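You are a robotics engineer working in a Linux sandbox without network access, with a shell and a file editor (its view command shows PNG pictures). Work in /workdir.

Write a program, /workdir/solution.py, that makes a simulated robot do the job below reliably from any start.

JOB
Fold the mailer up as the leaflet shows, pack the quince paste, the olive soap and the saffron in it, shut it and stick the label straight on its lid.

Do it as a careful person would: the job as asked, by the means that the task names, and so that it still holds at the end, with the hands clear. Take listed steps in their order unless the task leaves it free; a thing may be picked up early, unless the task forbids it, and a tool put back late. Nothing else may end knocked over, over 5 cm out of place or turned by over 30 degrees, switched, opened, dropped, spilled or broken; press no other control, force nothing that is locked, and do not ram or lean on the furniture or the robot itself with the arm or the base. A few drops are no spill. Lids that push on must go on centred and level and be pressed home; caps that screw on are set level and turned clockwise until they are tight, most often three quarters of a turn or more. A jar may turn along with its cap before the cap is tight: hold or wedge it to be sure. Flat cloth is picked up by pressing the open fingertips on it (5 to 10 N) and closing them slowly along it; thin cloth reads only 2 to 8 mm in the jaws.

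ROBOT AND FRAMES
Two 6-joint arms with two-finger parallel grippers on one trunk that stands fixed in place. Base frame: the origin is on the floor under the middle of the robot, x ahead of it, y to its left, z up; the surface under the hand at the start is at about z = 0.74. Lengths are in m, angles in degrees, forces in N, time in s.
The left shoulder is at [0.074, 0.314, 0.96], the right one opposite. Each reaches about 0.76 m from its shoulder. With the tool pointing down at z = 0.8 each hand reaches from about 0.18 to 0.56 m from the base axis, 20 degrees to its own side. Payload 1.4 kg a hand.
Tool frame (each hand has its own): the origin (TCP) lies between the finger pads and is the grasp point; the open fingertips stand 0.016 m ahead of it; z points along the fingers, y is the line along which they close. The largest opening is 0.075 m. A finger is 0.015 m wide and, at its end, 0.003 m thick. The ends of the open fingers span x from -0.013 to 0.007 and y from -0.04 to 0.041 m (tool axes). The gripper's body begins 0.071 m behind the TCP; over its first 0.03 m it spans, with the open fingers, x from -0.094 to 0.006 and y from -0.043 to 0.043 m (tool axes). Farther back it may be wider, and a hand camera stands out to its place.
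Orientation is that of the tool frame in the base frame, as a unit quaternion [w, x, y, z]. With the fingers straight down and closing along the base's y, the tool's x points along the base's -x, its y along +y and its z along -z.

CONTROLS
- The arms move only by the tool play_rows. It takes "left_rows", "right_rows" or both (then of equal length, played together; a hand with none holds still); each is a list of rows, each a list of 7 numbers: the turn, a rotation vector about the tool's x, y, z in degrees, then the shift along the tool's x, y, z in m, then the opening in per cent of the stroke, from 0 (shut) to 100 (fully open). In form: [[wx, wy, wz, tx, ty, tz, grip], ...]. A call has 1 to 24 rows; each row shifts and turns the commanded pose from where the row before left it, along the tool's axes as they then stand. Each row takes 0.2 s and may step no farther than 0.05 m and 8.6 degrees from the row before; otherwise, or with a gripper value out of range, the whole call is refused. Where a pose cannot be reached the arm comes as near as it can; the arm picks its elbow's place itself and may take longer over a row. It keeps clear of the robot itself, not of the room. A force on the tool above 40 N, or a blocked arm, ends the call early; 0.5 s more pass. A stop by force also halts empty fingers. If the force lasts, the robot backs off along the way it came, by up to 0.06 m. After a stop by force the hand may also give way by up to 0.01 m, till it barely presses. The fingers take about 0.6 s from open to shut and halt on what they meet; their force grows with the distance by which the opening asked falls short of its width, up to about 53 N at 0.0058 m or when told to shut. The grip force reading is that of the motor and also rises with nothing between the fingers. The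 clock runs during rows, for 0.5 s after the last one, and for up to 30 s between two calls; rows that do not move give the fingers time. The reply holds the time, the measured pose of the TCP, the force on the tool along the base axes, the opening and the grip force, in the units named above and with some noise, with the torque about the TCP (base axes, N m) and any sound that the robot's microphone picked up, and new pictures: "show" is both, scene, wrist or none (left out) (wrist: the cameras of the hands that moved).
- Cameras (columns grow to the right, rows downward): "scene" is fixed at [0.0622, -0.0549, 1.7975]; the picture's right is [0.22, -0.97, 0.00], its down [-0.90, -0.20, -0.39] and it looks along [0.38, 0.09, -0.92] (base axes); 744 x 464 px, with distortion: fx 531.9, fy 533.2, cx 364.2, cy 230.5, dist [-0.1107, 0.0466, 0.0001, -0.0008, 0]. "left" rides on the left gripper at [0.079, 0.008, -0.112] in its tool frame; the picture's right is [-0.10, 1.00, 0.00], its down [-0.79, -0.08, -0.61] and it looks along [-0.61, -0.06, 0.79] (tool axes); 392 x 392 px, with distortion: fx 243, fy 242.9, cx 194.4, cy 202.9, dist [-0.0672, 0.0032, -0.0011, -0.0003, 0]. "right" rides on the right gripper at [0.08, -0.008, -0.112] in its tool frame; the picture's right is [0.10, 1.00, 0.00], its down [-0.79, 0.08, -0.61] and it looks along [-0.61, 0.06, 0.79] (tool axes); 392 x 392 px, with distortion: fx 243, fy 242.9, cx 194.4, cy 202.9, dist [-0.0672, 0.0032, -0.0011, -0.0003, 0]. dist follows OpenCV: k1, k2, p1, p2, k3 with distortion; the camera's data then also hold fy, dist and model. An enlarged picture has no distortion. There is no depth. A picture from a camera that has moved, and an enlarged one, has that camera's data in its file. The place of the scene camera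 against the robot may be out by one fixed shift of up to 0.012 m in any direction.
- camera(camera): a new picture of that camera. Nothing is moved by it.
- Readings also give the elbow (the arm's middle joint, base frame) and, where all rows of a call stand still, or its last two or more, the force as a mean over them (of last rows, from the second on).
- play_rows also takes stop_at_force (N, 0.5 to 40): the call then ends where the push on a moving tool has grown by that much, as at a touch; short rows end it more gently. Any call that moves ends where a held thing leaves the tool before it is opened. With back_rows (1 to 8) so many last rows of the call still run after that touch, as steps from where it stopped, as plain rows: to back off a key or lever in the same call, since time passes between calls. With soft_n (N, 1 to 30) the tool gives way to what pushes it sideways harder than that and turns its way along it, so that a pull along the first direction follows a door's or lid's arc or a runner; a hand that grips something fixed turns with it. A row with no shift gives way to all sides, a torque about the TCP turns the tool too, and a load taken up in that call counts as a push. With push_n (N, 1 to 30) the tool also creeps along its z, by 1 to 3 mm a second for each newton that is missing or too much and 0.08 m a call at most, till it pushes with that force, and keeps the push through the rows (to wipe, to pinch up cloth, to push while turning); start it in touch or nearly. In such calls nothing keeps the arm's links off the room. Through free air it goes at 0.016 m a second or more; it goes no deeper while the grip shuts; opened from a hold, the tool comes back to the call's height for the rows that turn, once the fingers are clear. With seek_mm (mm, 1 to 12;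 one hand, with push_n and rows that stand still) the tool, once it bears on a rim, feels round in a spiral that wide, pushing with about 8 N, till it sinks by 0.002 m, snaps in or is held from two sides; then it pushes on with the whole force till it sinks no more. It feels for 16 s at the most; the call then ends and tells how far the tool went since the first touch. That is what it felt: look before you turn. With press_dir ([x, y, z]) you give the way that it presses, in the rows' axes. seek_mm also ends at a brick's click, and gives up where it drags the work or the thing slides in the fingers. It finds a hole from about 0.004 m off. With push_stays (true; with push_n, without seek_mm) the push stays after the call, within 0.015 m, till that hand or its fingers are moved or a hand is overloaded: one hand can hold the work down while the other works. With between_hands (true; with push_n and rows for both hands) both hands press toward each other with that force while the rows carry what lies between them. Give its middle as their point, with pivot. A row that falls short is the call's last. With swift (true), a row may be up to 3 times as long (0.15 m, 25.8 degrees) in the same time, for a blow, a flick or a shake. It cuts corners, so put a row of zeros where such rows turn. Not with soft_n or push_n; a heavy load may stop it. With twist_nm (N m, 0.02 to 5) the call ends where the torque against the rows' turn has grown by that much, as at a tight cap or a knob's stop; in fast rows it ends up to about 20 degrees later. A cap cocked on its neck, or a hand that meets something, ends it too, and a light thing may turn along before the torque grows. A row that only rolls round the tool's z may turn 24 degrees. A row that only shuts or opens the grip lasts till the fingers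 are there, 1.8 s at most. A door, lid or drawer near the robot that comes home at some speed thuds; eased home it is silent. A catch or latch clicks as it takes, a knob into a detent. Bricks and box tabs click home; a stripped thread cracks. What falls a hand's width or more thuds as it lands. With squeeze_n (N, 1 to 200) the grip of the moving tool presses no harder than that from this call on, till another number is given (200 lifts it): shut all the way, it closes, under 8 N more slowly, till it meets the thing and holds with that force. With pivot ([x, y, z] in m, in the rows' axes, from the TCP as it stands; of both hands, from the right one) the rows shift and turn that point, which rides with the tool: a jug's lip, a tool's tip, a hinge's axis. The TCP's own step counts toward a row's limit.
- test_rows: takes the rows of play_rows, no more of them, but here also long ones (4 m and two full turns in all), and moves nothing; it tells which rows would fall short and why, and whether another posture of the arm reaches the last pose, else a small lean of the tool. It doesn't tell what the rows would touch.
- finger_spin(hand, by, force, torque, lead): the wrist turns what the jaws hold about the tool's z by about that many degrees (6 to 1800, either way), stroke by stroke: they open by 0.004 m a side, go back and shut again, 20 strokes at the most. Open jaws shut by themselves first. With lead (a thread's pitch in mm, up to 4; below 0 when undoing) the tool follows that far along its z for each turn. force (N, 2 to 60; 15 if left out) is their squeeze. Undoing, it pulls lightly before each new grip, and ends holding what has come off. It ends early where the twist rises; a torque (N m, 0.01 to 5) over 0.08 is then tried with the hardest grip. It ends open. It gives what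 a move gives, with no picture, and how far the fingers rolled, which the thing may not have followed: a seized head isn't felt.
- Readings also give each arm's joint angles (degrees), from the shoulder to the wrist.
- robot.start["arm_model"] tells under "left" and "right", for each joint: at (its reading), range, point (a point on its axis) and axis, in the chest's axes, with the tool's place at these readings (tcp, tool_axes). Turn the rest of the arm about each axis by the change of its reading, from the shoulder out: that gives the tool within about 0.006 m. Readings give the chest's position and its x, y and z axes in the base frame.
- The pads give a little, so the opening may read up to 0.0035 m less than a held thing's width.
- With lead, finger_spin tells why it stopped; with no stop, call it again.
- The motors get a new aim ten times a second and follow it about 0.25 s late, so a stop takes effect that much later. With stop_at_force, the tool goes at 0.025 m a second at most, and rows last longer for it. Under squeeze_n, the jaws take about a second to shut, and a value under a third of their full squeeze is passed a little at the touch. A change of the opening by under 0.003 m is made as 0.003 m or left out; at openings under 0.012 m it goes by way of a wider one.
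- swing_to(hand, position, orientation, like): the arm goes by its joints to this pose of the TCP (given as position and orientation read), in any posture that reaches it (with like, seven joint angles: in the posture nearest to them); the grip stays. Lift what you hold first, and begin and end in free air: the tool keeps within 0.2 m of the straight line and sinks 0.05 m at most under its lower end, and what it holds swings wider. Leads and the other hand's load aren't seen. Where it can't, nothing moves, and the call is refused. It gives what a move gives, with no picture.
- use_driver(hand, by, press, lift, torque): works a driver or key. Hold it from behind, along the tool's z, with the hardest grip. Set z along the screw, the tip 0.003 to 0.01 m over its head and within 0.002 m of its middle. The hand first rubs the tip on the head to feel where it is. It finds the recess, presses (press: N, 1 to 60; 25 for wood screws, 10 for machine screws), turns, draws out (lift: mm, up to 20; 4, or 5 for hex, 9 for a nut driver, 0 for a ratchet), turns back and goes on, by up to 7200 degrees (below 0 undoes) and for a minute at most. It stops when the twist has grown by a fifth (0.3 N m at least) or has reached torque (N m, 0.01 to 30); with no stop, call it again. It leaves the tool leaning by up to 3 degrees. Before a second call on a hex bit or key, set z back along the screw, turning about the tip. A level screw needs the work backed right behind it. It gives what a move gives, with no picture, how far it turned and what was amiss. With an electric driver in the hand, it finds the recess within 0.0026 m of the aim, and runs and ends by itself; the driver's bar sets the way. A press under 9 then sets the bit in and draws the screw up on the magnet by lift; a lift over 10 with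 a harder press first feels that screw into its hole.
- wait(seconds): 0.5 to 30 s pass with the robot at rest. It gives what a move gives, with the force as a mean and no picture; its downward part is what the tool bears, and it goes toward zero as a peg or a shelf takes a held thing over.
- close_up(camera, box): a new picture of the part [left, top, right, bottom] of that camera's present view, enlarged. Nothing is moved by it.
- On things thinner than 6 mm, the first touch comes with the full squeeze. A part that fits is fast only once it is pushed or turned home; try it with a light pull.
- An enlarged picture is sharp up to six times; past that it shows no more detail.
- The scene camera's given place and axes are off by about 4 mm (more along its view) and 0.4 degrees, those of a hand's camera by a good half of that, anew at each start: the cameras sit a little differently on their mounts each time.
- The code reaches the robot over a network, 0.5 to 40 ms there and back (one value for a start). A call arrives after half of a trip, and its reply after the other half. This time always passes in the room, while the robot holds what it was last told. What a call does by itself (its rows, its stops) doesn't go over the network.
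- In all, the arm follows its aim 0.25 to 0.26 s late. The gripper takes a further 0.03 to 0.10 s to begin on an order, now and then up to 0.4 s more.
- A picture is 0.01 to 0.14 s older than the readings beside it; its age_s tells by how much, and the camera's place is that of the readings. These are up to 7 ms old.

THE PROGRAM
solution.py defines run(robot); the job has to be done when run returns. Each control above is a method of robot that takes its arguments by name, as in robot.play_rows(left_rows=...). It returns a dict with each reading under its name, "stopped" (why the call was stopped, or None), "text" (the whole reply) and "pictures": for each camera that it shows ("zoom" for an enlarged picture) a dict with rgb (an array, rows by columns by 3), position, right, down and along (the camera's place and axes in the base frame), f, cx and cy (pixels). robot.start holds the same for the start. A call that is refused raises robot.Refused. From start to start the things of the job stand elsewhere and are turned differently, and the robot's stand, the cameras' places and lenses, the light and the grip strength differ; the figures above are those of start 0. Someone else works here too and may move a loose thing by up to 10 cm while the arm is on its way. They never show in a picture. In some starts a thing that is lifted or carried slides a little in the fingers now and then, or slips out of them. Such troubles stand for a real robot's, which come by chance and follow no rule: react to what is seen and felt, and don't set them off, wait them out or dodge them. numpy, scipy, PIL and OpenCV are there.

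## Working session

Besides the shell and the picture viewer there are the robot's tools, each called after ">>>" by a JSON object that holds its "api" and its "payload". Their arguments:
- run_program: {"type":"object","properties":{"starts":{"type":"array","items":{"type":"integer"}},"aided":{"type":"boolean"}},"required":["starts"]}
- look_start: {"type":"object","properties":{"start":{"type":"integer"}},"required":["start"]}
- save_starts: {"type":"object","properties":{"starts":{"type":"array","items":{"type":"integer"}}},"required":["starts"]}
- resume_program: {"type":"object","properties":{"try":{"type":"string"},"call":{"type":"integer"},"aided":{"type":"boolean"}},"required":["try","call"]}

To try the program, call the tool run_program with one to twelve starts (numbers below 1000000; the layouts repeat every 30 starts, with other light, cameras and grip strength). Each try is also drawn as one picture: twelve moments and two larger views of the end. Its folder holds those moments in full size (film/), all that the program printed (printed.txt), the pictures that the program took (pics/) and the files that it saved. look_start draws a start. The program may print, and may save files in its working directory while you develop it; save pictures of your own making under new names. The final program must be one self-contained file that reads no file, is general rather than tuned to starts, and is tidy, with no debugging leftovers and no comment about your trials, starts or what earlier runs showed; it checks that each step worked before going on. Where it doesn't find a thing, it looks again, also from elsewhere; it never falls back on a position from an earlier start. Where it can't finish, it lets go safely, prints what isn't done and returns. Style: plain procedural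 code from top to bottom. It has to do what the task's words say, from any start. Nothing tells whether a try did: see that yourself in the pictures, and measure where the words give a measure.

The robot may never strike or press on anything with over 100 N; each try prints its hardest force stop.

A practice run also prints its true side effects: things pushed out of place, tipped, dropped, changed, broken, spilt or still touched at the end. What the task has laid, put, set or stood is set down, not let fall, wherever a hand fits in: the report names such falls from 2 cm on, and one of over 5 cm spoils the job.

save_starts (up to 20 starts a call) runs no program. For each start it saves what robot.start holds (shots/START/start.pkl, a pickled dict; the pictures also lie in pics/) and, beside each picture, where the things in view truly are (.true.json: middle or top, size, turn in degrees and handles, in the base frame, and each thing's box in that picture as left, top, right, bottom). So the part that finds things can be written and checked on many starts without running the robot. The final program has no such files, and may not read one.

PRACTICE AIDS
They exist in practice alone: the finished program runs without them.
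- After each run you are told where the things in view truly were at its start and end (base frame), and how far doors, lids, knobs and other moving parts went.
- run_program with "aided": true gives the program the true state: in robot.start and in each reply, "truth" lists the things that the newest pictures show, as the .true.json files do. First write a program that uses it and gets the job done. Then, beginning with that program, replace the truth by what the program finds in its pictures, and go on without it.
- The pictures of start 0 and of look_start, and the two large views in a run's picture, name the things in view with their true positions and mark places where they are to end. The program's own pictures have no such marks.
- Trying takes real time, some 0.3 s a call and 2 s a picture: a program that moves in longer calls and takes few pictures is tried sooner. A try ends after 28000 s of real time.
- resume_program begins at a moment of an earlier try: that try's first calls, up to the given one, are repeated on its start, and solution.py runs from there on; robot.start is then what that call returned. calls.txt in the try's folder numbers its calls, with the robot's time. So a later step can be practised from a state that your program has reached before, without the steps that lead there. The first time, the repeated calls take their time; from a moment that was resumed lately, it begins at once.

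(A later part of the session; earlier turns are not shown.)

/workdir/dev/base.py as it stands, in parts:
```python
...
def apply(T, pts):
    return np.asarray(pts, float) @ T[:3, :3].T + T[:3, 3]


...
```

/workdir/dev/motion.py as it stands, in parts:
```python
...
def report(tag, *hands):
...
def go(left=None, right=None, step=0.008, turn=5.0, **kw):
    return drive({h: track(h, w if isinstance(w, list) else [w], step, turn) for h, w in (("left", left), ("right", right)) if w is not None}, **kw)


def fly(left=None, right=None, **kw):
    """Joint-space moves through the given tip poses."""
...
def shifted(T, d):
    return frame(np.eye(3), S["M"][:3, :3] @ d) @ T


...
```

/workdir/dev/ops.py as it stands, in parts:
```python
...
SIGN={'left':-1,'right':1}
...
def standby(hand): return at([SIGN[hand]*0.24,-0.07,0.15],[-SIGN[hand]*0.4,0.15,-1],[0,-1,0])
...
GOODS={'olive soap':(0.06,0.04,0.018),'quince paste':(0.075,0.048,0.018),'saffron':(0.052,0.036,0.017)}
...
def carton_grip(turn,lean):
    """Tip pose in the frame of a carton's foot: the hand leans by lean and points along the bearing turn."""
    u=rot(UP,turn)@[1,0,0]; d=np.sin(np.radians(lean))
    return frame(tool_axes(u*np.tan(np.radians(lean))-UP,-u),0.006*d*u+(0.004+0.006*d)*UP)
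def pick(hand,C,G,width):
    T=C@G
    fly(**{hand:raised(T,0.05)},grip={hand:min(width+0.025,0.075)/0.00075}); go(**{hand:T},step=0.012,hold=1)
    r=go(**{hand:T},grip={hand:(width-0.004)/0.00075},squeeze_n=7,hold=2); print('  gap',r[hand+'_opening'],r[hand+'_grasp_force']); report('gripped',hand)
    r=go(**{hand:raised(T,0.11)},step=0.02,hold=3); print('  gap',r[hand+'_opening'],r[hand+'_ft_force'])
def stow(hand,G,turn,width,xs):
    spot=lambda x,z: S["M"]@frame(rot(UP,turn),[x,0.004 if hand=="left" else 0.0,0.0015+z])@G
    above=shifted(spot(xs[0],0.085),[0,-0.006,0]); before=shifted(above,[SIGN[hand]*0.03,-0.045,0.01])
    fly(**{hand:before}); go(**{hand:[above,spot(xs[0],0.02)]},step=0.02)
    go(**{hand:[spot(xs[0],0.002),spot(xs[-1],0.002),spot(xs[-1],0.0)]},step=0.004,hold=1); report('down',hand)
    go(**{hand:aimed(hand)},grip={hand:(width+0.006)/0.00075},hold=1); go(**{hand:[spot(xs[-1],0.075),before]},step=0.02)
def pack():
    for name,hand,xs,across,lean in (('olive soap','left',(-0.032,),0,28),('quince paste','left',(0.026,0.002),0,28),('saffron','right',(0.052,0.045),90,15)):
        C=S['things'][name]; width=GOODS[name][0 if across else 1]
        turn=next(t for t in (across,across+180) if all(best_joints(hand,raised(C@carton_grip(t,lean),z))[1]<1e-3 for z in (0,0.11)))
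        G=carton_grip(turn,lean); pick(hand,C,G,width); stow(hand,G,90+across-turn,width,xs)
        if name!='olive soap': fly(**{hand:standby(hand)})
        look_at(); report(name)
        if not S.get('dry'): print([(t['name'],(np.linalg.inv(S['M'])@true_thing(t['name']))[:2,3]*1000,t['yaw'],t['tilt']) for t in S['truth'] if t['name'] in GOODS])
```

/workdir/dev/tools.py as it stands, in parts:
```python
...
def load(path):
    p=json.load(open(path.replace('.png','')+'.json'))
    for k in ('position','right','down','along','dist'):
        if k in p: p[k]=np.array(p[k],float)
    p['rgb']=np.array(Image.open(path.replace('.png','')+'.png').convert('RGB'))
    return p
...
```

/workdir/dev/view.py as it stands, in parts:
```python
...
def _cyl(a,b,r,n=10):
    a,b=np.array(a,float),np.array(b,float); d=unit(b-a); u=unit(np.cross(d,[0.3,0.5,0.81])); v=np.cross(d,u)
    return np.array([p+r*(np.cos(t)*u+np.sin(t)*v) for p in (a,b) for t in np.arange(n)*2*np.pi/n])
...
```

```bash
cd /workdir; cat dev/view.py dev/dry.py dev/d.py dev/exp.py dev/last.py dev/tools.py; cat solution.py; cat /tmp/g.py
```

```text
"""Offline clearance check and drawing of planned poses."""
from motion import *
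from scipy.spatial import ConvexHull, cKDTree
import pickle
from PIL import Image

def _box(x0,x1,y0,y1,z0,z1): return np.array([(x,y,z) for x in (x0,x1) for y in (y0,y1) for z in (z0,z1)])
def _cyl(a,b,r,n=10):
    a,b=np.array(a,float),np.array(b,float); d=unit(b-a); u=unit(np.cross(d,[0.3,0.5,0.81])); v=np.cross(d,u)
    return np.array([p+r*(np.cos(t)*u+np.sin(t)*v) for p in (a,b) for t in np.arange(n)*2*np.pi/n])
def hand_parts(gap):
    out={}
    for s in (1,-1):
        lv=lambda z,x0,t:[(x,s*(gap/2+y),z) for x in (x0,0.006) for y in (0,t)]
        out[f'tip{s}']=np.array(lv(0,-0.008,0.003)+lv(-0.03,-0.028,0.007))
        out[f'fin{s}']=np.array(lv(-0.03,-0.028,0.007)+lv(-0.07,-0.055,0.022)+lv(-0.087,-0.066,0.022))
    out['body']=_box(-0.094,0.006,-0.043,0.043,-0.117,-0.087)
    out['motor']=_cyl((-0.044,0,-0.117),(-0.044,0,-0.21),0.036)
    out['stick']=_cyl((-0.01,0,-0.14),(0.09,0,-0.15),0.009)
    out['cam']=_box(0.068,0.112,-0.022,0.022,-0.158,-0.122)
    return out
def arm_parts(hand,q,gap=0):
    T,p,a=chain(hand,q); T=T@TIP
    out={k:apply(T,v) for k,v in hand_parts(gap).items()}
    out['wrist']=_cyl(p[3],p[4]+(p[5]-p[4])*0.3,0.042); out['fore']=_cyl(p[2],p[3],0.04); out['upper']=_cyl(p[1],p[2],0.04)
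    return out
def surface(v,step=0.006):
    h=ConvexHull(v); pts=[]
    for t in v[h.simplices]:
        n=int(max(np.linalg.norm(t-np.roll(t,1,0),axis=1))/step)+1
        i,j=np.triu_indices(n+1); a,b=i/n,(n-j)/n
        pts.append(t[0]+np.outer(a,t[1]-t[0])+np.outer(b,t[2]-t[0]))
    return np.vstack(pts)
def card_pts(M,ang,step=0.004):
    F=panel_frames(M,ang); out={}
    for k,p in PANELS.items():
        poly=np.array(p[3],np.float32); lo,hi=poly.min(0),poly.max(0)
        g=[(x,y,0) for x in np.linspace(lo[0],hi[0],int((hi[0]-lo[0])/step)+2) for y in np.linspace(lo[1],hi[1],int((hi[1]-lo[1])/step)+2) if cv2.pointPolygonTest(poly,(x,y),True)>=-5e-4]
        out[k]=g
    return {k:apply(F[k],g) for k,g in out.items()}
_flat=None
def cards(M,ang):
    global _flat
    if _flat is None: _flat=card_pts(np.eye(4),{})
    F=panel_frames(M,ang)
    return {k:apply(F[k],g) for k,g in _flat.items()}
def sdist(v,pts):
    e=ConvexHull(v).equations
    return (pts@e[:,:3].T+e[:,3]).max(1).min()
def clear(qs,M,ang,gaps={},limit=0.008,extra={}):
    """Near misses (mm) of the hands with card, table, robot plate and each other."""
    C=cards(M,ang); out=[]; parts={h:arm_parts(h,q,gaps.get(h,0)) for h,q in qs.items()}
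    for h,P in parts.items():
        for n,v in P.items():
            if n[:3]!='tip' and v[:,2].min()-TABLE<limit and n[:3]!='fin': out.append((h[0],n,'table',v[:,2].min()-TABLE))
            for k,g in {**C,**extra}.items():
                if np.linalg.norm(g.mean(0)-v.mean(0))>0.45: continue
                d=sdist(v,g)-0.0015
                if d<(0.015 if k=='feeder' else limit if n[:3] not in('tip','fin') else -0.002): out.append((h[0],n,k,d))
            if n!='upper':
                s=surface(v,0.02); d=np.maximum(s[:,0]-0.157,np.abs(s[:,2]-0.87)-0.025).min()
                if d<0.02: out.append((h[0],n,'plate',d))
    if len(parts)==2:
        best=(1,)
        for n,v in parts['left'].items():
            for m,w in parts['right'].items():
                if np.linalg.norm(w.mean(0)-v.mean(0))<0.3:
                    d=sdist(v,surface(w,0.012))
                    if d<best[0]: best=(d,n,m)
        if best[0]<0.035: out.append(('ARMS',best[1],best[2],best[0]))
    return ' '.join(f'{a}.{b}/{c}:{d*1000:.0f}' for a,b,c,d in out)
def draw(qs,M,ang,gaps={},size=420,span=0.62,views=((0,90),(0,0),(90,0),(35,35))):
    F=panel_frames(M,ang); Mi=np.linalg.inv(M); faces=[]
    for k,p in PANELS.items(): faces.append((apply(Mi@F[k],[(*x,0) for x in p[3]]),(200,160,110)))
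    for h,q in qs.items():
        for n,v in arm_parts(h,q,gaps.get(h,0)).items():
            if n=='upper': continue
            v=apply(Mi,v)
            for t in v[ConvexHull(v).simplices]: faces.append((t,(90,120,230) if h=='left' else (230,90,90)))
    ims=[]
    for az,el in views:
        R=rot([1,0,0],el-90)@rot(UP,-az); im=np.full((size,size,3),255,np.uint8)
        for f,c in sorted(faces,key=lambda f:(f[0]@R.T)[:,2].mean()):
            g=(f-[0,0.02,0.08])@R.T; n=np.cross(g[1]-g[0],g[2]-g[0]); sh=0.55+0.45*abs(unit(n+1e-12)@unit([0.3,0.4,0.86]))
            px=np.round(np.c_[g[:,0],-g[:,1]]/span*size+size/2).astype(np.int32)
            cv2.fillPoly(im,[px],tuple(int(x*sh) for x in c))
            if c[0]==200: cv2.polylines(im,[px],True,(0,0,0))
        ims.append(im)
    return np.hstack(ims)
def offline(x=0.42,y=0.10,yaw=-90):
    st=pickle.load(open('/workdir/shots/28/start.pkl','rb')); arm_setup(st)
    S['M']=frame(rot(UP,yaw),[x,y,0.7415])
def Q(h,T):
    q,m=best_joints(h,T)
    if m>1e-3 or q[2]<22: print('  !! unreachable',h,round(m,3),q.round())
    return q
"""python3 dev/dry.py x y yaw [function ...]: runs steps of dev/ops.py without a robot and prints near misses."""
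import sys; sys.path.insert(0,'/workdir/dev')
from view import *
import types, re
FEED=np.load('/workdir/dev/feeders.npy')
def setup(x,y,yaw,ang={}):
    st=pickle.load(open('/workdir/shots/28/start.pkl','rb'))
    begin(types.SimpleNamespace(start=st)); S['M']=frame(rot(UP,yaw),[x,y,0.7415]); S['ang']=dict(ang); S['rows']=0; S['pics']=[]
    for h,s in (('left',1),('right',-1)): S['aim'][h]=best_joints(h,frame(tool_axes(-UP,[-1,0,0]),[0.28,0.36*s,0.97]))[0]
    def dry(paths,n):
        worst={}; S['rows']+=n+2.5; moving=S.get('moving',())
        for k in sorted(set(range(0,n,3))|{n-1}):
            for h,p in paths.items():
                S['aim'][h],S['push'][h],*g=p[min(k,len(p)-1)]
                if g: S['grip'][h]=g[0]
            if moving and k<n-1: 
                ang=dict(S['ang'])
            else: ang={**S['ang'],**S.get('goal',{})}
            for w in '' if S.get('carrying') else clear(S['aim'],S['M'],ang,{h:S['grip'][h]*0.00075 for h in HANDS},limit=0.004,extra={'feeder':FEED}).split():
                a,d=w.split(':')
                if moving and k<n-1 and a.split('/')[1] in moving: continue
                worst[a]=min(worst.get(a,99),int(d))
        lim=[f'{h[0]}:{np.array([q for q,*_ in p])[:,j].min():.0f}..{np.array([q for q,*_ in p])[:,j].max():.0f}(J{j})' for h,p in paths.items() for j in range(6) if any(q[j]<S['arm'][h]['range'][j][0]+(28 if j==2 else 8) or q[j]>S['arm'][h]['range'][j][1]-8 for q,*_ in p)]
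        if worst or lim: print(f'   [{n} rows]',' '.join(f'{a}:{d}' for a,d in worst.items()),*lim)
        return S['reply']
    S['dry']=dry
def snap():
    S['pics'].append(draw(S['aim'],S['M'],{**S['ang'],**S.get('goal',{})},{h:S['grip'][h]*0.00075 for h in HANDS}))
    Image.fromarray(np.vstack(S['pics'])).save('/tmp/z.png')
"""python3 dev/d.py 'list of (x,y,yaw)' 'angles' 'code' [all]: dry run with a short summary of near misses."""
import sys; sys.path.insert(0,'/workdir/dev')
from dry import *
from ops import *
import io,contextlib
BOX=dict(front=87,back=91,tuck=20,lid=-12,**{k+n:v for n in 'LR' for k,v in dict(fear=90,bear=90,outer=90,top=80,inner=100).items()})
for x,y,yaw,*arg in eval(sys.argv[1]):
  setup(x,y,yaw,eval(sys.argv[2])); f=io.StringIO(); err=''
  try:
    with contextlib.redirect_stdout(f): exec(sys.argv[3])
  except ValueError as e: err=str(e)
  L=f.getvalue().splitlines(); W={}
  for i,l in enumerate(L):
    if 'rows]' in l:
      tag=next((m for m in L[i:] if m.startswith('--')),'')[3:]
      for w in l.split(']')[1].split():
        if ('tip' in w or 'fin' in w) and len(sys.argv)<5: continue
        a,d=w.split(':')
        if '(J' in d: W[(w,tag)]=0
        else: W[(a,tag)]=min(W.get((a,tag),99),int(d))
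  print('==',x,y,yaw,arg,f"{S['rows']*0.2:.0f}s",' '.join(f'{a}@{t}:{d}' for (a,t),d in W.items()),err)
"""python3 dev/exp.py RUN N 'code': writes an experiment into solution.py; its prints go to log.txt."""
import sys,textwrap
run,n,code=sys.argv[1:4]
start=f"restore(robot,'{run}',{n})" if run!='-' else "begin(robot)"
open('/workdir/solution.py','w').write(f'''import sys,traceback
sys.path.insert(0,'/workdir/dev')
from ops import *
from vision import *
def run(robot):
    out=sys.stdout; sys.stdout=open('log.txt','w',buffering=1); np.set_printoptions(precision=1,suppress=True)
    {start}
    try:
{textwrap.indent(code,'        ')}
    except Exception: print(traceback.format_exc()[-700:])
    finally: dump(); sys.stdout=out
''')
"""python3 dev/last.py [i j k ...]: prints the last run's log and tiles those of its zoom pictures."""
import sys,glob; sys.path.insert(0,'/workdir/dev')
from tools import *
d=sorted(glob.glob('/workdir/runs/*'))[-1]; print(d); print(open(d+'/log.txt').read())
f=sorted(glob.glob(d+'/pics/*.png')); print(len(f),'pics')
if sys.argv[1:]:
    f=[f[int(i)] for i in sys.argv[1:] if -len(f)<=int(i)<len(f)]; sheet(f,2,labels=[x[-12:] for x in f],scale=0.75)
import json, numpy as np, cv2
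from PIL import Image
def load(path):
    p=json.load(open(path.replace('.png','')+'.json'))
    for k in ('position','right','down','along','dist'):
        if k in p: p[k]=np.array(p[k],float)
    p['rgb']=np.array(Image.open(path.replace('.png','')+'.png').convert('RGB'))
    return p
def sheet(ims,cols,out='/tmp/z.png',scale=1.0,labels=None):
    ims=[np.array(Image.open(i).convert('RGB')) if isinstance(i,str) else i for i in ims]
    if scale!=1: ims=[cv2.resize(i,None,fx=scale,fy=scale,interpolation=cv2.INTER_AREA if scale<1 else cv2.INTER_CUBIC) for i in ims]
    h=max(i.shape[0] for i in ims); w=max(i.shape[1] for i in ims)
    rows=-(-len(ims)//cols)
    W=np.zeros((h*rows,w*cols,3),np.uint8)
    for j,i in enumerate(ims):
        if i.ndim==2: i=np.dstack([i]*3)
        y,x=(j//cols)*h,(j%cols)*w
        W[y:y+i.shape[0],x:x+i.shape[1]]=i
        if labels: cv2.putText(W,str(labels[j]),(x+4,y+16),0,0.55,(0,255,255),2 if w>500 else 1)
    Image.fromarray(W).save(out)
import sys,traceback
sys.path.insert(0,'/workdir/dev')
from ops import *
from vision import *
def run(robot):
    out=sys.stdout; sys.stdout=open('log.txt','w',buffering=1); np.set_printoptions(precision=1,suppress=True)
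    restore(robot,'051_start10',253)
    try:

        hand,loose,firm=S['held']; g=panel_frames(I4,{'front':89})['front']@np.linalg.inv(panel_frames(I4,{'front':86})['front'])@firm; S['held']=(hand,g,g); follow()
        move(lying(0.40,0.10,-92)); let_go(); fly(right=parked('right'),left=parked('left')); look('scene'); sync(); S['things']={n:true_thing(n) for n in GOODS}
        pack(); checkpoint()
        S['ang']['front']=88; pinch('left',0.045,wall=89); move(S['M'],0); follow(); wing('right'); fly(right=standby('right')); move(lying(0.40,0.04,-82)); follow(); let_go(); fly(left=standby('left')); look_at(); report('rest'); checkpoint()
        hold_side('right'); wing('left'); look_at(); report('rest'); checkpoint(); shut_lid('left',50); fly(left=standby('left'),right=standby('right')); call('wait',seconds=5); look_at(); report('end'); checkpoint()
    except Exception: print(traceback.format_exc()[-700:])
    finally: dump(); sys.stdout=out
import sys; sys.path.insert(0,'/workdir/dev')
from dry import *
from ops import *
import json,glob
setup(0.42,0.06,-86)
def things(k):
    out={}
    for f in glob.glob(f'/workdir/shots/{k}/pics/*.true.json'):
        T=json.load(open(f)); T=T if isinstance(T,list) else T.get('things',T)
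        for t in T: out[t['name']]=t
    return out
if __name__=='__main__':
  for k in range(30):
    T=things(k); s=f"{k:2d} M{T['mailer']['centre'][:2]} {T['mailer']['yaw']:.0f} "
    for name,hand in (('quince paste','left'),('olive soap','left'),('saffron','right')):
        t=T.get(name)
        if not t: s+=' ??'; continue
        c=np.array(t['centre']); res=[]
        for across in (0,90):
            best=None
            for lean in range(0,61,5):
                for d in (0,180):
                    u=rot(UP,t['yaw']+across+d)@[1,0,0]; R=tool_axes(u*np.tan(np.radians(lean))-UP,-u)
                    if all((lambda q,m:m<1e-3 and q[2]>24)(*best_joints(hand,frame(R,[*c[:2],z]))) for z in (0.746,0.79)): best=lean
                if best is not None: break
            res.append(best)
        s+=f" |{name[0]} {c[0]:.2f},{c[1]:.2f},{t['yaw']:.0f} {res}"
    l=T.get('label'); print(s, l and (l['centre'][:2],l['yaw']), {tuple(T[n]['size']) for n in ('quince paste','olive soap','saffron') if n in T}-{(0.075,0.048,0.018),(0.06,0.04,0.018),(0.052,0.036,0.017)} or '')
```

View /workdir/start0/pics/000_scene.png

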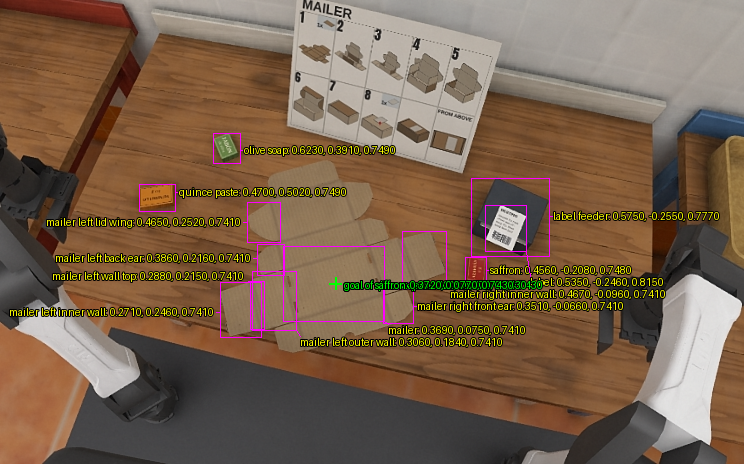

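```bash
cd /workdir; python3 - <<'E'
import re
s=open('dev/view.py').read()
s=s.replace("    out['wrist']=_cyl(","    if S.get('load',{}).get(hand) is not None: out['load']=apply(T,S['load'][hand])\n    out['wrist']=_cyl(")
open('dev/view.py','w').write(s)
s=open('dev/ops.py').read()
s=s.replace("""    fly(**{hand:before}); go(**{hand:[above,spot(xs[0],0.02)]},step=0.02)""","""    aside=shifted(before,[SIGN[hand]*0.17,0,0])
    fly(**{hand:aside}); report('aside',hand); go(**{hand:[before,above,spot(xs[0],0.02)]},step=0.02); report('in',hand)""")
s=s.replace("""hold=1); go(**{hand:[spot(xs[-1],0.075),before]},step=0.02)""","""hold=1); S['load']={}; go(**{hand:[spot(xs[-1],0.075),before,aside]},step=0.025); report('out',hand)""")
s=s.replace("""G=carton_grip(turn,lean); pick(hand,C,G,width);""","""G=carton_grip(turn,lean); pick(hand,C,G,width); l,w,h=GOODS[name]; S['load']={hand:apply(np.linalg.inv(G),[(x*l/2,y*w/2,z*h) for x in (-1,1) for y in (-1,1) for z in (0,1)])};""")
s=s.replace("        if name!='olive soap': fly(**{hand:standby(hand)})\n","")
open('dev/ops.py','w').write(s)
E
python3 /tmp/g.py | cut -c1-220
python3 dev/d.py "[(0.40,0.10,-92),(0.42,0.10,-90)]" "BOX" "
import sys; sys.path.insert(0,'/tmp')
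import json,glob
T={}
for f in glob.glob('/workdir/shots/10/pics/*.true.json'):
    t=json.load(open(f)); t=t if isinstance(t,list) else t['things']; T.update({a['name']:a for a in t})
S['things']={n:frame(rot(UP,T[n]['yaw']),[*T[n]['centre'][:2],TABLE]) for n in GOODS}
pack()" all
```

```text
 0 M[0.369, 0.075] -60  |q 0.47,0.50,112 [0, 0] |o 0.62,0.39,-141 [25, 35] |s 0.46,-0.21,3 [0, 0] ([0.535, -0.246], -104.0) 
 1 M[0.395, 0.126] -77  |q 0.31,0.43,76 [0, 0] |o 0.46,0.45,165 [0, 0] |s 0.42,-0.29,39 [0, 0] ([0.525, -0.192], -91.0) 
 2 M[0.399, 0.12] -80  |q 0.58,0.34,77 [0, 10] |o 0.40,0.44,170 [0, 0] |s 0.29,-0.08,166 [0, 0] ([0.568, -0.28], -63.0) 
 3 M[0.426, 0.11] -88  |q 0.65,0.28,179 [25, None] |o 0.44,0.50,53 [0, 0] |s 0.40,-0.26,33 [0, 0] ([0.534, -0.229], -91.0) 
 4 M[0.353, 0.155] -87  |q 0.46,0.59,134 [0, 5] |o 0.69,0.49,-177 [40, None] |s 0.42,-0.21,-7 [0, 0] ([0.507, -0.228], -84.0) 
 5 M[0.45, 0.131] -75  |q 0.45,0.40,-35 [0, 0] |o 0.31,0.34,73 [0, 0] |s 0.47,-0.23,127 [0, 0] ([0.622, -0.203], -125.0) 
 6 M[0.375, 0.099] -94  |q 0.38,0.47,48 [0, 0] |o 0.54,0.48,96 [0, 10] |s 0.35,-0.19,175 [0, 0] ([0.565, -0.252], -50.0) 
 7 M[0.353, 0.085] -142  |q 0.30,0.40,37 [0, 0] |o 0.28,0.49,162 [0, 0] |s 0.32,-0.18,162 [0, 0] ([0.498, -0.23], -95.0) 
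 8 M[0.426, 0.04] -146  |q 0.49,0.39,-111 [0, 0] |o 0.39,0.23,-50 [0, 0] |s 0.46,-0.37,71 [0, 0] ([0.528, -0.358], -87.0) 
 9 M[0.316, 0.094] -98  |q 0.29,0.39,115 [0, 0] |o 0.53,0.37,-94 [0, 0] |s 0.37,-0.19,154 [0, 0] ([0.496, -0.203], -109.0) 
10 M[0.517, 0.128] 13  |q 0.43,0.54,103 [0, 0] |o 0.59,0.53,-175 [25, None] |s 0.41,-0.25,-112 [0, 0] ([0.505, -0.18], -90.0) 
11 M[0.425, 0.13] 136  |q 0.52,0.44,110 [0, 0] |o 0.34,0.37,-62 [0, 0] |s 0.43,-0.28,112 [0, 0] ([0.59, -0.222], -112.0) 
12 M[0.473, 0.106] -109  |q 0.40,0.33,9 [0, 0] |o 0.69,0.34,132 [55, 45] |s 0.43,-0.28,-123 [0, 0] ([0.624, -0.209], -103.0) 
13 M[0.45, 0.16] -136  |q 0.42,0.51,-128 [0, 0] |o 0.41,0.39,118 [0, 0] |s 0.28,-0.30,-97 [0, 0] ([0.572, -0.291], -78.0) 
14 M[0.509, 0.035] -157  |q 0.43,0.25,-124 [0, 0] |o 0.58,0.30,-40 [10, 10] |s 0.33,-0.20,109 [0, 0] ([0.419, -0.346], -72.0) 
15 M[0.408, -0.028] -9  |q 0.33,0.42,145 [0, 0] |o 0.26,0.28,-21 [0, 0] |s 0.27,-0.20,-16 [0, 0] ([0.398, -0.232], -119.0) 
16 M[0.424, 0.078] -98  |q 0.35,0.53,-54 [0, 0] |o 0.51,0.41,-149 [0, 0] |s 0.61,-0.17,-33 [25, 25] ([0.413, -0.236], -74.0) 
17 M[0.448, 0.041] -90  |q 0.47,0.47,80 [0, 0] |o 0.56,0.32,-5 [10, 0] |s 0.64,-0.16,13 [25, None] ([0.539, -0.303], -65.0) 
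18 M[0.389, 0.11] -113  |q 0.39,0.38,5 [0, 0] |o 0.58,0.37,-111 [0, 15] |s 0.28,-0.17,-94 [0, 0] ([0.488, -0.302], -61.0) 
19 M[0.445, 0.057] -102  |q 0.46,0.40,-130 [0, 0] |o 0.69,0.20,-26 [40, None] |s 0.70,-0.12,51 [55, None] ([0.513, -0.293], -74.0) 
20 M[0.425, 0.083] -74  |q 0.51,0.51,19 [5, 0] |o 0.65,0.37,179 [25, None] |s 0.45,-0.23,137 [0, 0] ([0.552, -0.162], -125.0) 
21 M[0.407, 0.077] -107  |q 0.58,0.26,-57 [10, 10] |o 0.44,0.37,-78 [0, 0] |s 0.36,-0.28,75 [0, 0] ([0.602, -0.193], -57.0) 
22 M[0.474, 0.163] 141  |q 0.41,0.43,112 [0, 0] |o 0.52,0.50,166 [5, 5] |s 0.47,-0.16,-166 [0, 0] ([0.617, -0.183], -106.0) 
23 M[0.469, 0.084] 78  |q 0.36,0.50,-158 [0, 0] |o 0.33,0.38,-135 [0, 0] |s 0.30,-0.18,-117 [0, 0] ([0.508, -0.225], -81.0) 
24 M[0.418, 0.114] -126  |q 0.33,0.29,-84 [0, 0] |o 0.48,0.40,9 [0, 0] |s 0.33,-0.28,58 [0, 0] ([0.508, -0.248], -110.0) 
25 M[0.35, 0.046] -58  |q 0.22,0.32,-96 [0, 0] |o 0.45,0.32,20 [0, 0] |s 0.39,-0.24,13 [0, 0] ([0.53, -0.228], -73.0) 
26 M[0.463, -0.032] -94  |q 0.43,0.30,-39 [0, 0] |o 0.68,0.24,-159 [35, None] |s 0.58,-0.21,-109 [0, 15] ([0.571, -0.328], -115.0) 
27 M[0.366, 0.163] 3  |q 0.34,0.50,130 [0, 0] |o 0.50,0.48,-92 [0, 0] |s 0.26,-0.00,-96 [0, 0] ([0.476, -0.173], -111.0) 
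28 M[0.433, 0.012] -95  |q 0.45,0.29,173 [0, 0] |o 0.54,0.35,-106 [0, 5] |s 0.36,-0.37,-146 [0, 0] ([0.524, -0.251], -105.0) 
29 M[0.313, 0.126] -91  |q 0.50,0.34,84 [0, 0] |o 0.36,0.44,100 [0, 0] |s 0.36,-0.17,60 [0, 0] ([0.568, -0.162], -91.0) Traceback (most recent call last):
  File "/workdir/dev/d.py", line 12, in <module>
    L=f.getvalue().splitlines(); W={}
      ^^^^^^^^^^
AttributeError: 'str' object has no attribute 'getvalue'
```

```bash
cd /workdir; cat > /tmp/th.py <<'E'
import json,glob
def things(k):
    T={}
    for f in glob.glob(f'/workdir/shots/{k}/pics/*.true.json'):
        t=json.load(open(f)); t=t if isinstance(t,list) else t['things']; T.update({a['name']:a for a in t})
    return T
E
cp /tmp/th.py dev/th.py
python3 dev/d.py "[(0.40,0.10,-92),(0.42,0.10,-90)]" "BOX" "
from th import things
TT=things(10)
S['things']={n:frame(rot(UP,TT[n]['yaw']),[*TT[n]['centre'][:2],TABLE]) for n in GOODS}
pack()" all
```

```text
== 0.4 0.1 -92 [] 64s l.load/base@down:2 l.load/base@out:2 r.tip1/feeder@gripped:-3 r.fin1/feeder@gripped:-11 r.tip-1/feeder@gripped:-1 r.fin-1/feeder@gripped:-11 r.body/feeder@gripped:11 r.tip1/feeder@aside:3 r.fin1/feeder@aside:-8 r.tip-1/feeder@aside:-3 r.fin-1/feeder@aside:-6 r.load/base@down:2 r.load/base@out:2 
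== 0.42 0.1 -90 [] 64s l.load/base@down:2 l.load/base@out:2 r.tip1/feeder@gripped:-3 r.fin1/feeder@gripped:-11 r.tip-1/feeder@gripped:-1 r.fin-1/feeder@gripped:-11 r.body/feeder@gripped:11 r.tip1/feeder@aside:3 r.fin1/feeder@aside:-8 r.tip-1/feeder@aside:-3 r.fin-1/feeder@aside:-6 r.wrist/tuck@in:3 r.wrist/tuck@down:4 r.load/base@down:2 r.load/base@out:2 r.wrist/tuck@out:3 
```

>>> {"api": "resume_program", "payload": {"try": "051_start10", "call": 253, "aided": true}}

```text
start 10: the program ran to its end; ended at 601 s after 63 calls; force stops 0; side effects: parcel right side is still touched; parcel right inner is still touched; picture: runs/055_start10/film.png
truly, at the start (base frame, m): mailer middle [0.517, 0.128, 0.741], turned 13.0 degrees; quince paste middle [0.433, 0.536, 0.749], turned 103.0 degrees; mailer inside top [0.516, 0.132, 0.743], turned 13.0 degrees; olive soap middle [0.586, 0.528, 0.749], turned -175.0 degrees; saffron middle [0.407, -0.254, 0.748], turned -112.0 degrees; label middle [0.505, -0.18, 0.815], turned -90.0 degrees; mailer left inner wall middle [0.325, 0.085, 0.741], turned to 0.0 degrees (shut 90.0, open 0.0); mailer left wall top middle [0.359, 0.092, 0.741], turned to 0.0 degrees (shut 90.0, open 0.0); mailer left lid wing middle [0.376, 0.272, 0.741], turned to 0.0 degrees (shut 90.0, open 0.0); mailer left front ear middle [0.425, 0.02, 0.741], turned to -0.0 degrees (shut 90.0, open 0.0); mailer left back ear middle [0.387, 0.186, 0.741], turned to 0.0 degrees (shut 90.0, open 0.0); mailer left outer wall middle [0.394, 0.1, 0.741], turned to -0.0 degrees (shut 90.0, open 0.0); mailer lid middle [0.479, 0.295, 0.741], turned to -0.0 degrees (shut 90.0, open 0.0); mailer tuck flap middle [0.462, 0.374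, 0.741], turned to -0.0 degrees (shut 90.0, open 0.0); mailer back wall middle [0.498, 0.212, 0.741], turned to -0.0 degrees (shut 90.0, open 0.0); mailer front wall middle [0.536, 0.044, 0.741], turned to 0.0 degrees (shut 90.0, open 0.0)
truly, at the end (base frame, m): mailer middle [0.385, 0.043, 0.741], turned -82.0 degrees; quince paste middle [0.39, 0.04, 0.752], turned 7.0 degrees; mailer inside top [0.389, 0.043, 0.743], turned -82.0 degrees; olive soap middle [0.383, 0.093, 0.752], turned -178.0 degrees; saffron middle [0.39, -0.008, 0.751], turned 6.0 degrees; label middle [0.505, -0.18, 0.815], turned -90.0 degrees; mailer right front ear middle [0.367, -0.051, 0.773], turned to 89.5 degrees (shut 90.0, open 0.0); mailer right wall top middle [0.397, -0.046, 0.807], turned to 79.5 degrees (shut 90.0, open 0.0); mailer right inner wall middle [0.397, -0.043, 0.776], turned to 100.8 degrees (shut 90.0, open 0.0); mailer right outer wall middle [0.398, -0.05, 0.774], turned to 89.8 degrees (shut 90.0, open 0.0); mailer left lid wing middle [0.435, 0.157, 0.858], turned to 1.3 degrees (shut 90.0, open 0.0); mailer front wall middle [0.331, 0.035, 0.774], turned to 89.3 degrees (shut 90.0, open 0.0); mailer right lid wing middle [0.438, -0.028, 0.863], turned to 99.7 degrees (shut 90.0, open 0.0); mailer back wall middle [0.438, 0.05, 0.774], turned to 90.3 degrees (shut 90.0, open 0.0); mailer left wall top middle [0.372, 0.132, 0.807], turned to 81.0 degrees (shut 90.0, open 0.0); mailer lid middle [0.45, 0.052, 0.858], turned to -13.8 degrees (shut 90.0, open 0.0)
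truly, parts that move: mailer left inner wall turns from 90 (shut) to 0 (open) degrees: 0 at the start, 0 to 98.3 on the way, 98.2 at the end; mailer left wall top turns from 90 (shut) to 0 (open) degrees: 0 at the start, 0 to 81 on the way, 81 at the end; mailer left lid wing turns from 90 (shut) to 0 (open) degrees: 0 at the start, 0 to 1.3 on the way, 1.3 at the end; mailer left front ear turns from 90 (shut) to 0 (open) degrees: -0 at the start, -0 to 89.5 on the way, 89.5 at the end; mailer left back ear turns from 90 (shut) to 0 (open) degrees: 0 at the start, 0 to 89.5 on the way, 89.5 at the end; mailer left outer wall turns from 90 (shut) to 0 (open) degrees: -0 at the start, -0 to 89.6 on the way, 89.6 at the end; mailer lid turns from 90 (shut) to 0 (open) degrees: -0 at the start, -16 to -0 on the way, -13.8 at the end; mailer tuck flap turns from 90 (shut) to 0 (open) degrees: -0 at the start, -0 to 19.5 on the way, 17.4 at the end
```

```bash
cd /workdir; python3 dev/last.py 1 2 3 4 5 6 | sed -E 's/(fear|bear|inner|outer|top)[LR]:[0-9]* ?//g' | cut -c1-260
```

```text
/workdir/runs/055_start10
  follow err [1.3 0.9] 1.0
254 moved |r p[51, -57, 35] e[6, -2, -1] F[0, -1, 11] |M [384, 96, 742] -93 t0 back:90 front:90 lid:-13 
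  gap 0.0398 9.9
262 gripped |l p[-440, 187, 6] e[2, 4, 1] F[1, -2, 2] |M [383, 97, 741] -93 t0 
  gap 0.0398 [8.7, 4.0, -1.1]
264 aside |l p[-230, -48, 101] e[2, -4, -3] F[-1, 3, -1] |M [383, 97, 741] -93 t0 back:90 front:90 lid:-13 tuck:20
265 in |l p[-32, 4, 26] e[0, -3, -2] F[0, 0, 1] |M [383, 97, 741] -93 t0 back:90 front:90 lid:-13 
266 down |l p[-33, 4, 5] e[-1, -2, -3] F[1, 1, 1] |M [383, 97, 741] -93 t0 back:90 front:90 lid:-13 
268 out |l p[-231, -47, 100] e[1, -2, -3] F[2, -2, 0] |M [383, 97, 741] -93 t0 back:90 front:90 lid:-13 tuck:20
269 olive soap |M [383, 97, 741] -93 t0 back:90 front:90 lid:-13 tuck:20
[('quince paste', array([-441.,   27.]), 103.0, 0), ('olive soap', array([-31.1,   1.4]), 176.0, 0), ('saffron', array([349.3,  42.3]), -112.0, 0)]
  gap 0.0471 6.2
272 gripped |l p[-444, 29, 5] e[0, 2, 0] F[0, 1, 2] |M [383, 97, 741] -93 t0 back:90 front:90 lid:-13 
  gap 0.0471 [0.3, 0.4, -1.5]
274 aside |l p[-173, -45, 103] e[1, -1, 0] F[0, 5, 0] |M [383, 97, 741] -93 t0 back:90 front:90 lid:-13 tuck:20
275 in |l p[26, 2, 25] e[0, -4, -4] F[2, -1, 2] |M [383, 97, 741] -93 t0 back:90 front:90 lid:-13 
276 down |l p[3, 5, 5] e[1, -2, -3] F[-1, -3, 1] |M [383, 98, 741] -93 t0 back:90 front:90 
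278 out |l p[-175, -43, 106] e[-1, 1, 3] F[0, 4, 0] |M [383, 98, 741] -93 t0 back:90 front:90 lid:-13 tuck:20
279 quince paste |M [383, 98, 741] -93 t0 back:90 front:90 lid:-13 tuck:20
[('quince paste', array([4.8, 4.3]), -4.0, 0), ('olive soap', array([-48.3,   4.5]), 171.0, 0), ('saffron', array([350.3,  42.4]), -112.0, 0)]
  gap 0.0517 6.7
282 gripped |r p[353, 43, 4] e[2, -1, 0] F[1, 1, 3] |M [383, 98, 741] -93 t0 back:90 front:90 lid:-13 
  gap 0.0517 [0.2, -0.5, -1.5]
284 aside |r p[253, -52, 104] e[3, -1, 2] F[0, 1, -1] |M [383, 98, 741] -93 t0 
285 in |r p[53, 0, 28] e[2, 0, 1] F[0, 0, 1] |M [383, 98, 741] -93 t0 back:90 front:90 lid:-15 
286 down |r p[45, 1, 9] e[2, 1, 2] F[3, -1, 2] |M [383, 98, 741] -93 t0 back:90 front:90 lid:-16 
288 out |r p[253, -51, 105] e[2, 0, 3] F[0, -3, -1] |M [383, 98, 741] -93 t0 
289 saffron |M [383, 98, 741] -93 t0 
[('quince paste', array([4.8, 4.3]), -4.0, 0), ('olive soap', array([-48.3,   4.5]), 171.0, 0), ('saffron', array([51.1, -1.3]), -4.0, 0)]
checkpoint 289
  gap 0.0023
293 moved |l p[-45, -56, 35] e[0, -1, -1] F[1, -2, 10] |M [381, 97, 742] -94 t0 back:90 front:89 lid:-16 
  follow err [-1.5  0.4] 0.7
296 wingR |r p[118, 56, 115] e[0, -3, 2] F[2, 4, -1] |M [381, 97, 744] -94 t2 front:91 wingR:44
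297 wingR |r p[97, 64, 123] e[5, 8, 0] F[5, -2, -1] |M [381, 97, 744] -94 t2 back:91 front:91 lid:-5 wingR:69
298 wingR |r p[63, 68, 122] e[3, 4, 1] F[4, -8, 1] |M [381, 97, 742] -94 t0 front:89 lid:-16 tuck:20 wingR:122
299 wingR |r p[57, 64, 121] e[11, 4, -3] F[5, -3, 0] |M [381, 97, 742] -94 t0 front:89 lid:-12 tuck:8 wingR:172
  gap 0.006
301 held |r p[54, 65, 121] e[11, 5, -3] F[6, -3, 0] |M [381, 97, 742] -94 t0 front:89 lid:-12 tuck:7 wingR:172
305 moved |l p[-49, -57, 35] e[-4, -2, -1] F[-3, -3, 12] |M [384, 45, 741] -82 t0 back:90 front:89 lid:-14 
  follow err [-1.2  2.1] 0.3
310 rest |M [384, 45, 741] -82 t0 wingR:100
checkpoint 310
  gap 0.0088
314 holding |r p[91, -23, 48] e[2, -1, 0] F[1, 0, 10] |M [385, 43, 741] -82 t0 back:90 front:89 lid:-14 wingR:100
SHORT 316 ["row 2 (row 2: the arm would meet the robot's body; short by 0.022 m and 4.0 degrees)"]
                 ~~~~^^^^^^^^
  File "/workdir/dev/ops.py", line 260, in wing
    fly(**{hand:shifted(back_off(T,0.04),[s*0.02,0,0.0])},grip={hand:27}); go(**{hand:T,holder:(H,-16*UP)},step=0.02)
                                                                           ~~^^^^^^^^^^^^^^^^^^^^^^^^^^^^^^^^^^^^^^^^
  File "/workdir/dev/motion.py", line 242, in go
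    return drive({h: track(h, w if isinstance(w, list) else [w], step, turn) for h, w in (("left", left), ("right", right)) if w is not None}, **kw)
  File "/workdir/dev/motion.py", line 233, in drive
    if S.get("strict", True): raise ValueError("stopped")
                              ^^^^^^^^^^^^^^^^^^^^^^^^^^^
ValueError: stopped


7 pics
```

View /tmp/z.png

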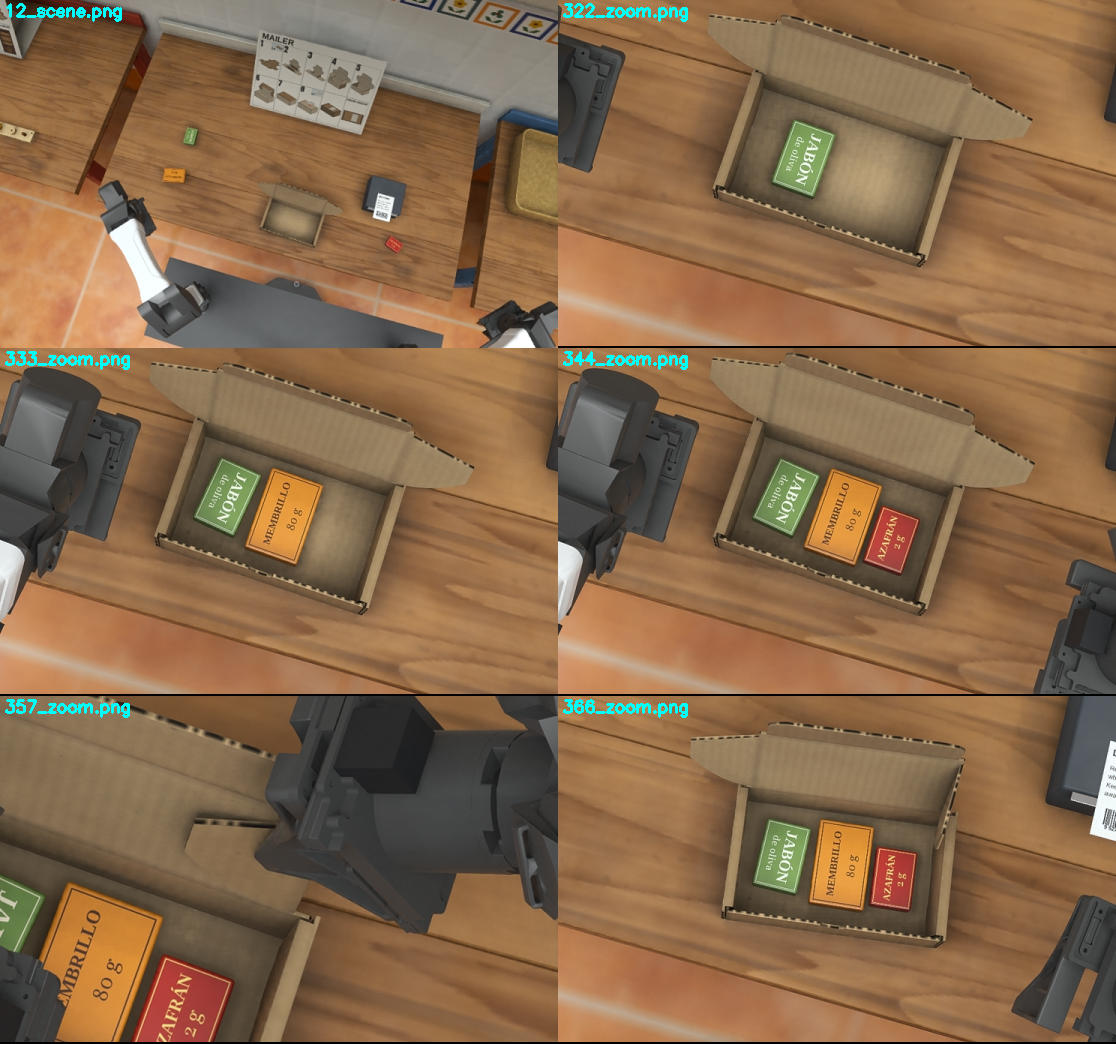

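```bash
cd /workdir; python3 - <<'E'
import pickle,glob,numpy as np
np.set_printoptions(precision=1,suppress=True,linewidth=200)
seen=set()
for f in sorted(glob.glob('runs/*/S*.pkl')):
    st=f.split('/')[1].split('_')[1]
    S=pickle.load(open(f,'rb'))
    if 'gauge' not in S or not isinstance(S['errors'],dict) or len(S['errors']['left'])!=15: continue
    key=(st,round(S['errors']['left'][6],4))
    if key in seen: continue
    seen.add(key)
    g=S['gauge']; p=np.array([0.42,0.1,0.74,1])
    print(f,'gauge',(g@p-p)[:3]*1000,np.degrees(g[1,0]),'L',S['errors']['left'][:6],S['errors']['left'][6:9]*1000,'R',S['errors']['right'][:6],S['errors']['right'][6:9]*1000)
E
ls runs | tail -40 | tr '\n' ' '
```

```text
runs/023_start16/S25.pkl gauge [-9.2  2.6  0. ] 0.12216297827006004 L [ 0.2 -1.6  1.1 -1.7  1.1 -0.9] [-8.  -0.4 -0.1] R [-0.4 -1.2  2.6  1.7  1.1  2.1] [7.9 9.4 2.5]
runs/025_start10/S25.pkl gauge [11.7 -2.6  0. ] -0.21441895015514678 L [ 0.3 -1.4  1.6 -5.7 -0.6  3.3] [-0.8  1.4  7.5] R [ 0.8 -1.3  9.8 -9.7  0.3 -1.4] [49.6 11.6 37.2]
runs/026_start10/S17.pkl gauge [11.7 -2.6  0. ] -0.21484601417006102 L [ 0.3 -1.8  0.5 -4.2 -0.7  3.4] [-2.   3.1 -0.1] R [-0.5 -2.4  2.2 -2.1 -0.2 -1.1] [11.7  5.2 -0.6]
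runs/026_start10/S45.pkl gauge [11.7 -2.6  0. ] -0.21484601417006102 L [ 0.3 -1.2  0.5 -4.8 -0.7  3.3] [-4.2  3.5  3. ] R [-0.4 -1.2  1.3 -2.3 -0.2 -1. ] [10.3  1.8  2.5]
017_start28 018_start28 019_start28 020_start28 021_start28 022_start16 022_start6 023_start16 024_start16 025_start10 026_start10 027_start10 028_start10 029_start10 030_start10 031_start10 032_start10 033_start10 034_start10 035_start10 036_start10 037_start10 038_start10 039_start10 040_start10 041_start10 042_start10 043_start10 044_start10 045_start10 046_start10 047_start10 048_start10 049_start10 050_start10 051_start10 052_start10 053_start10 054_start10 055_start10 
```

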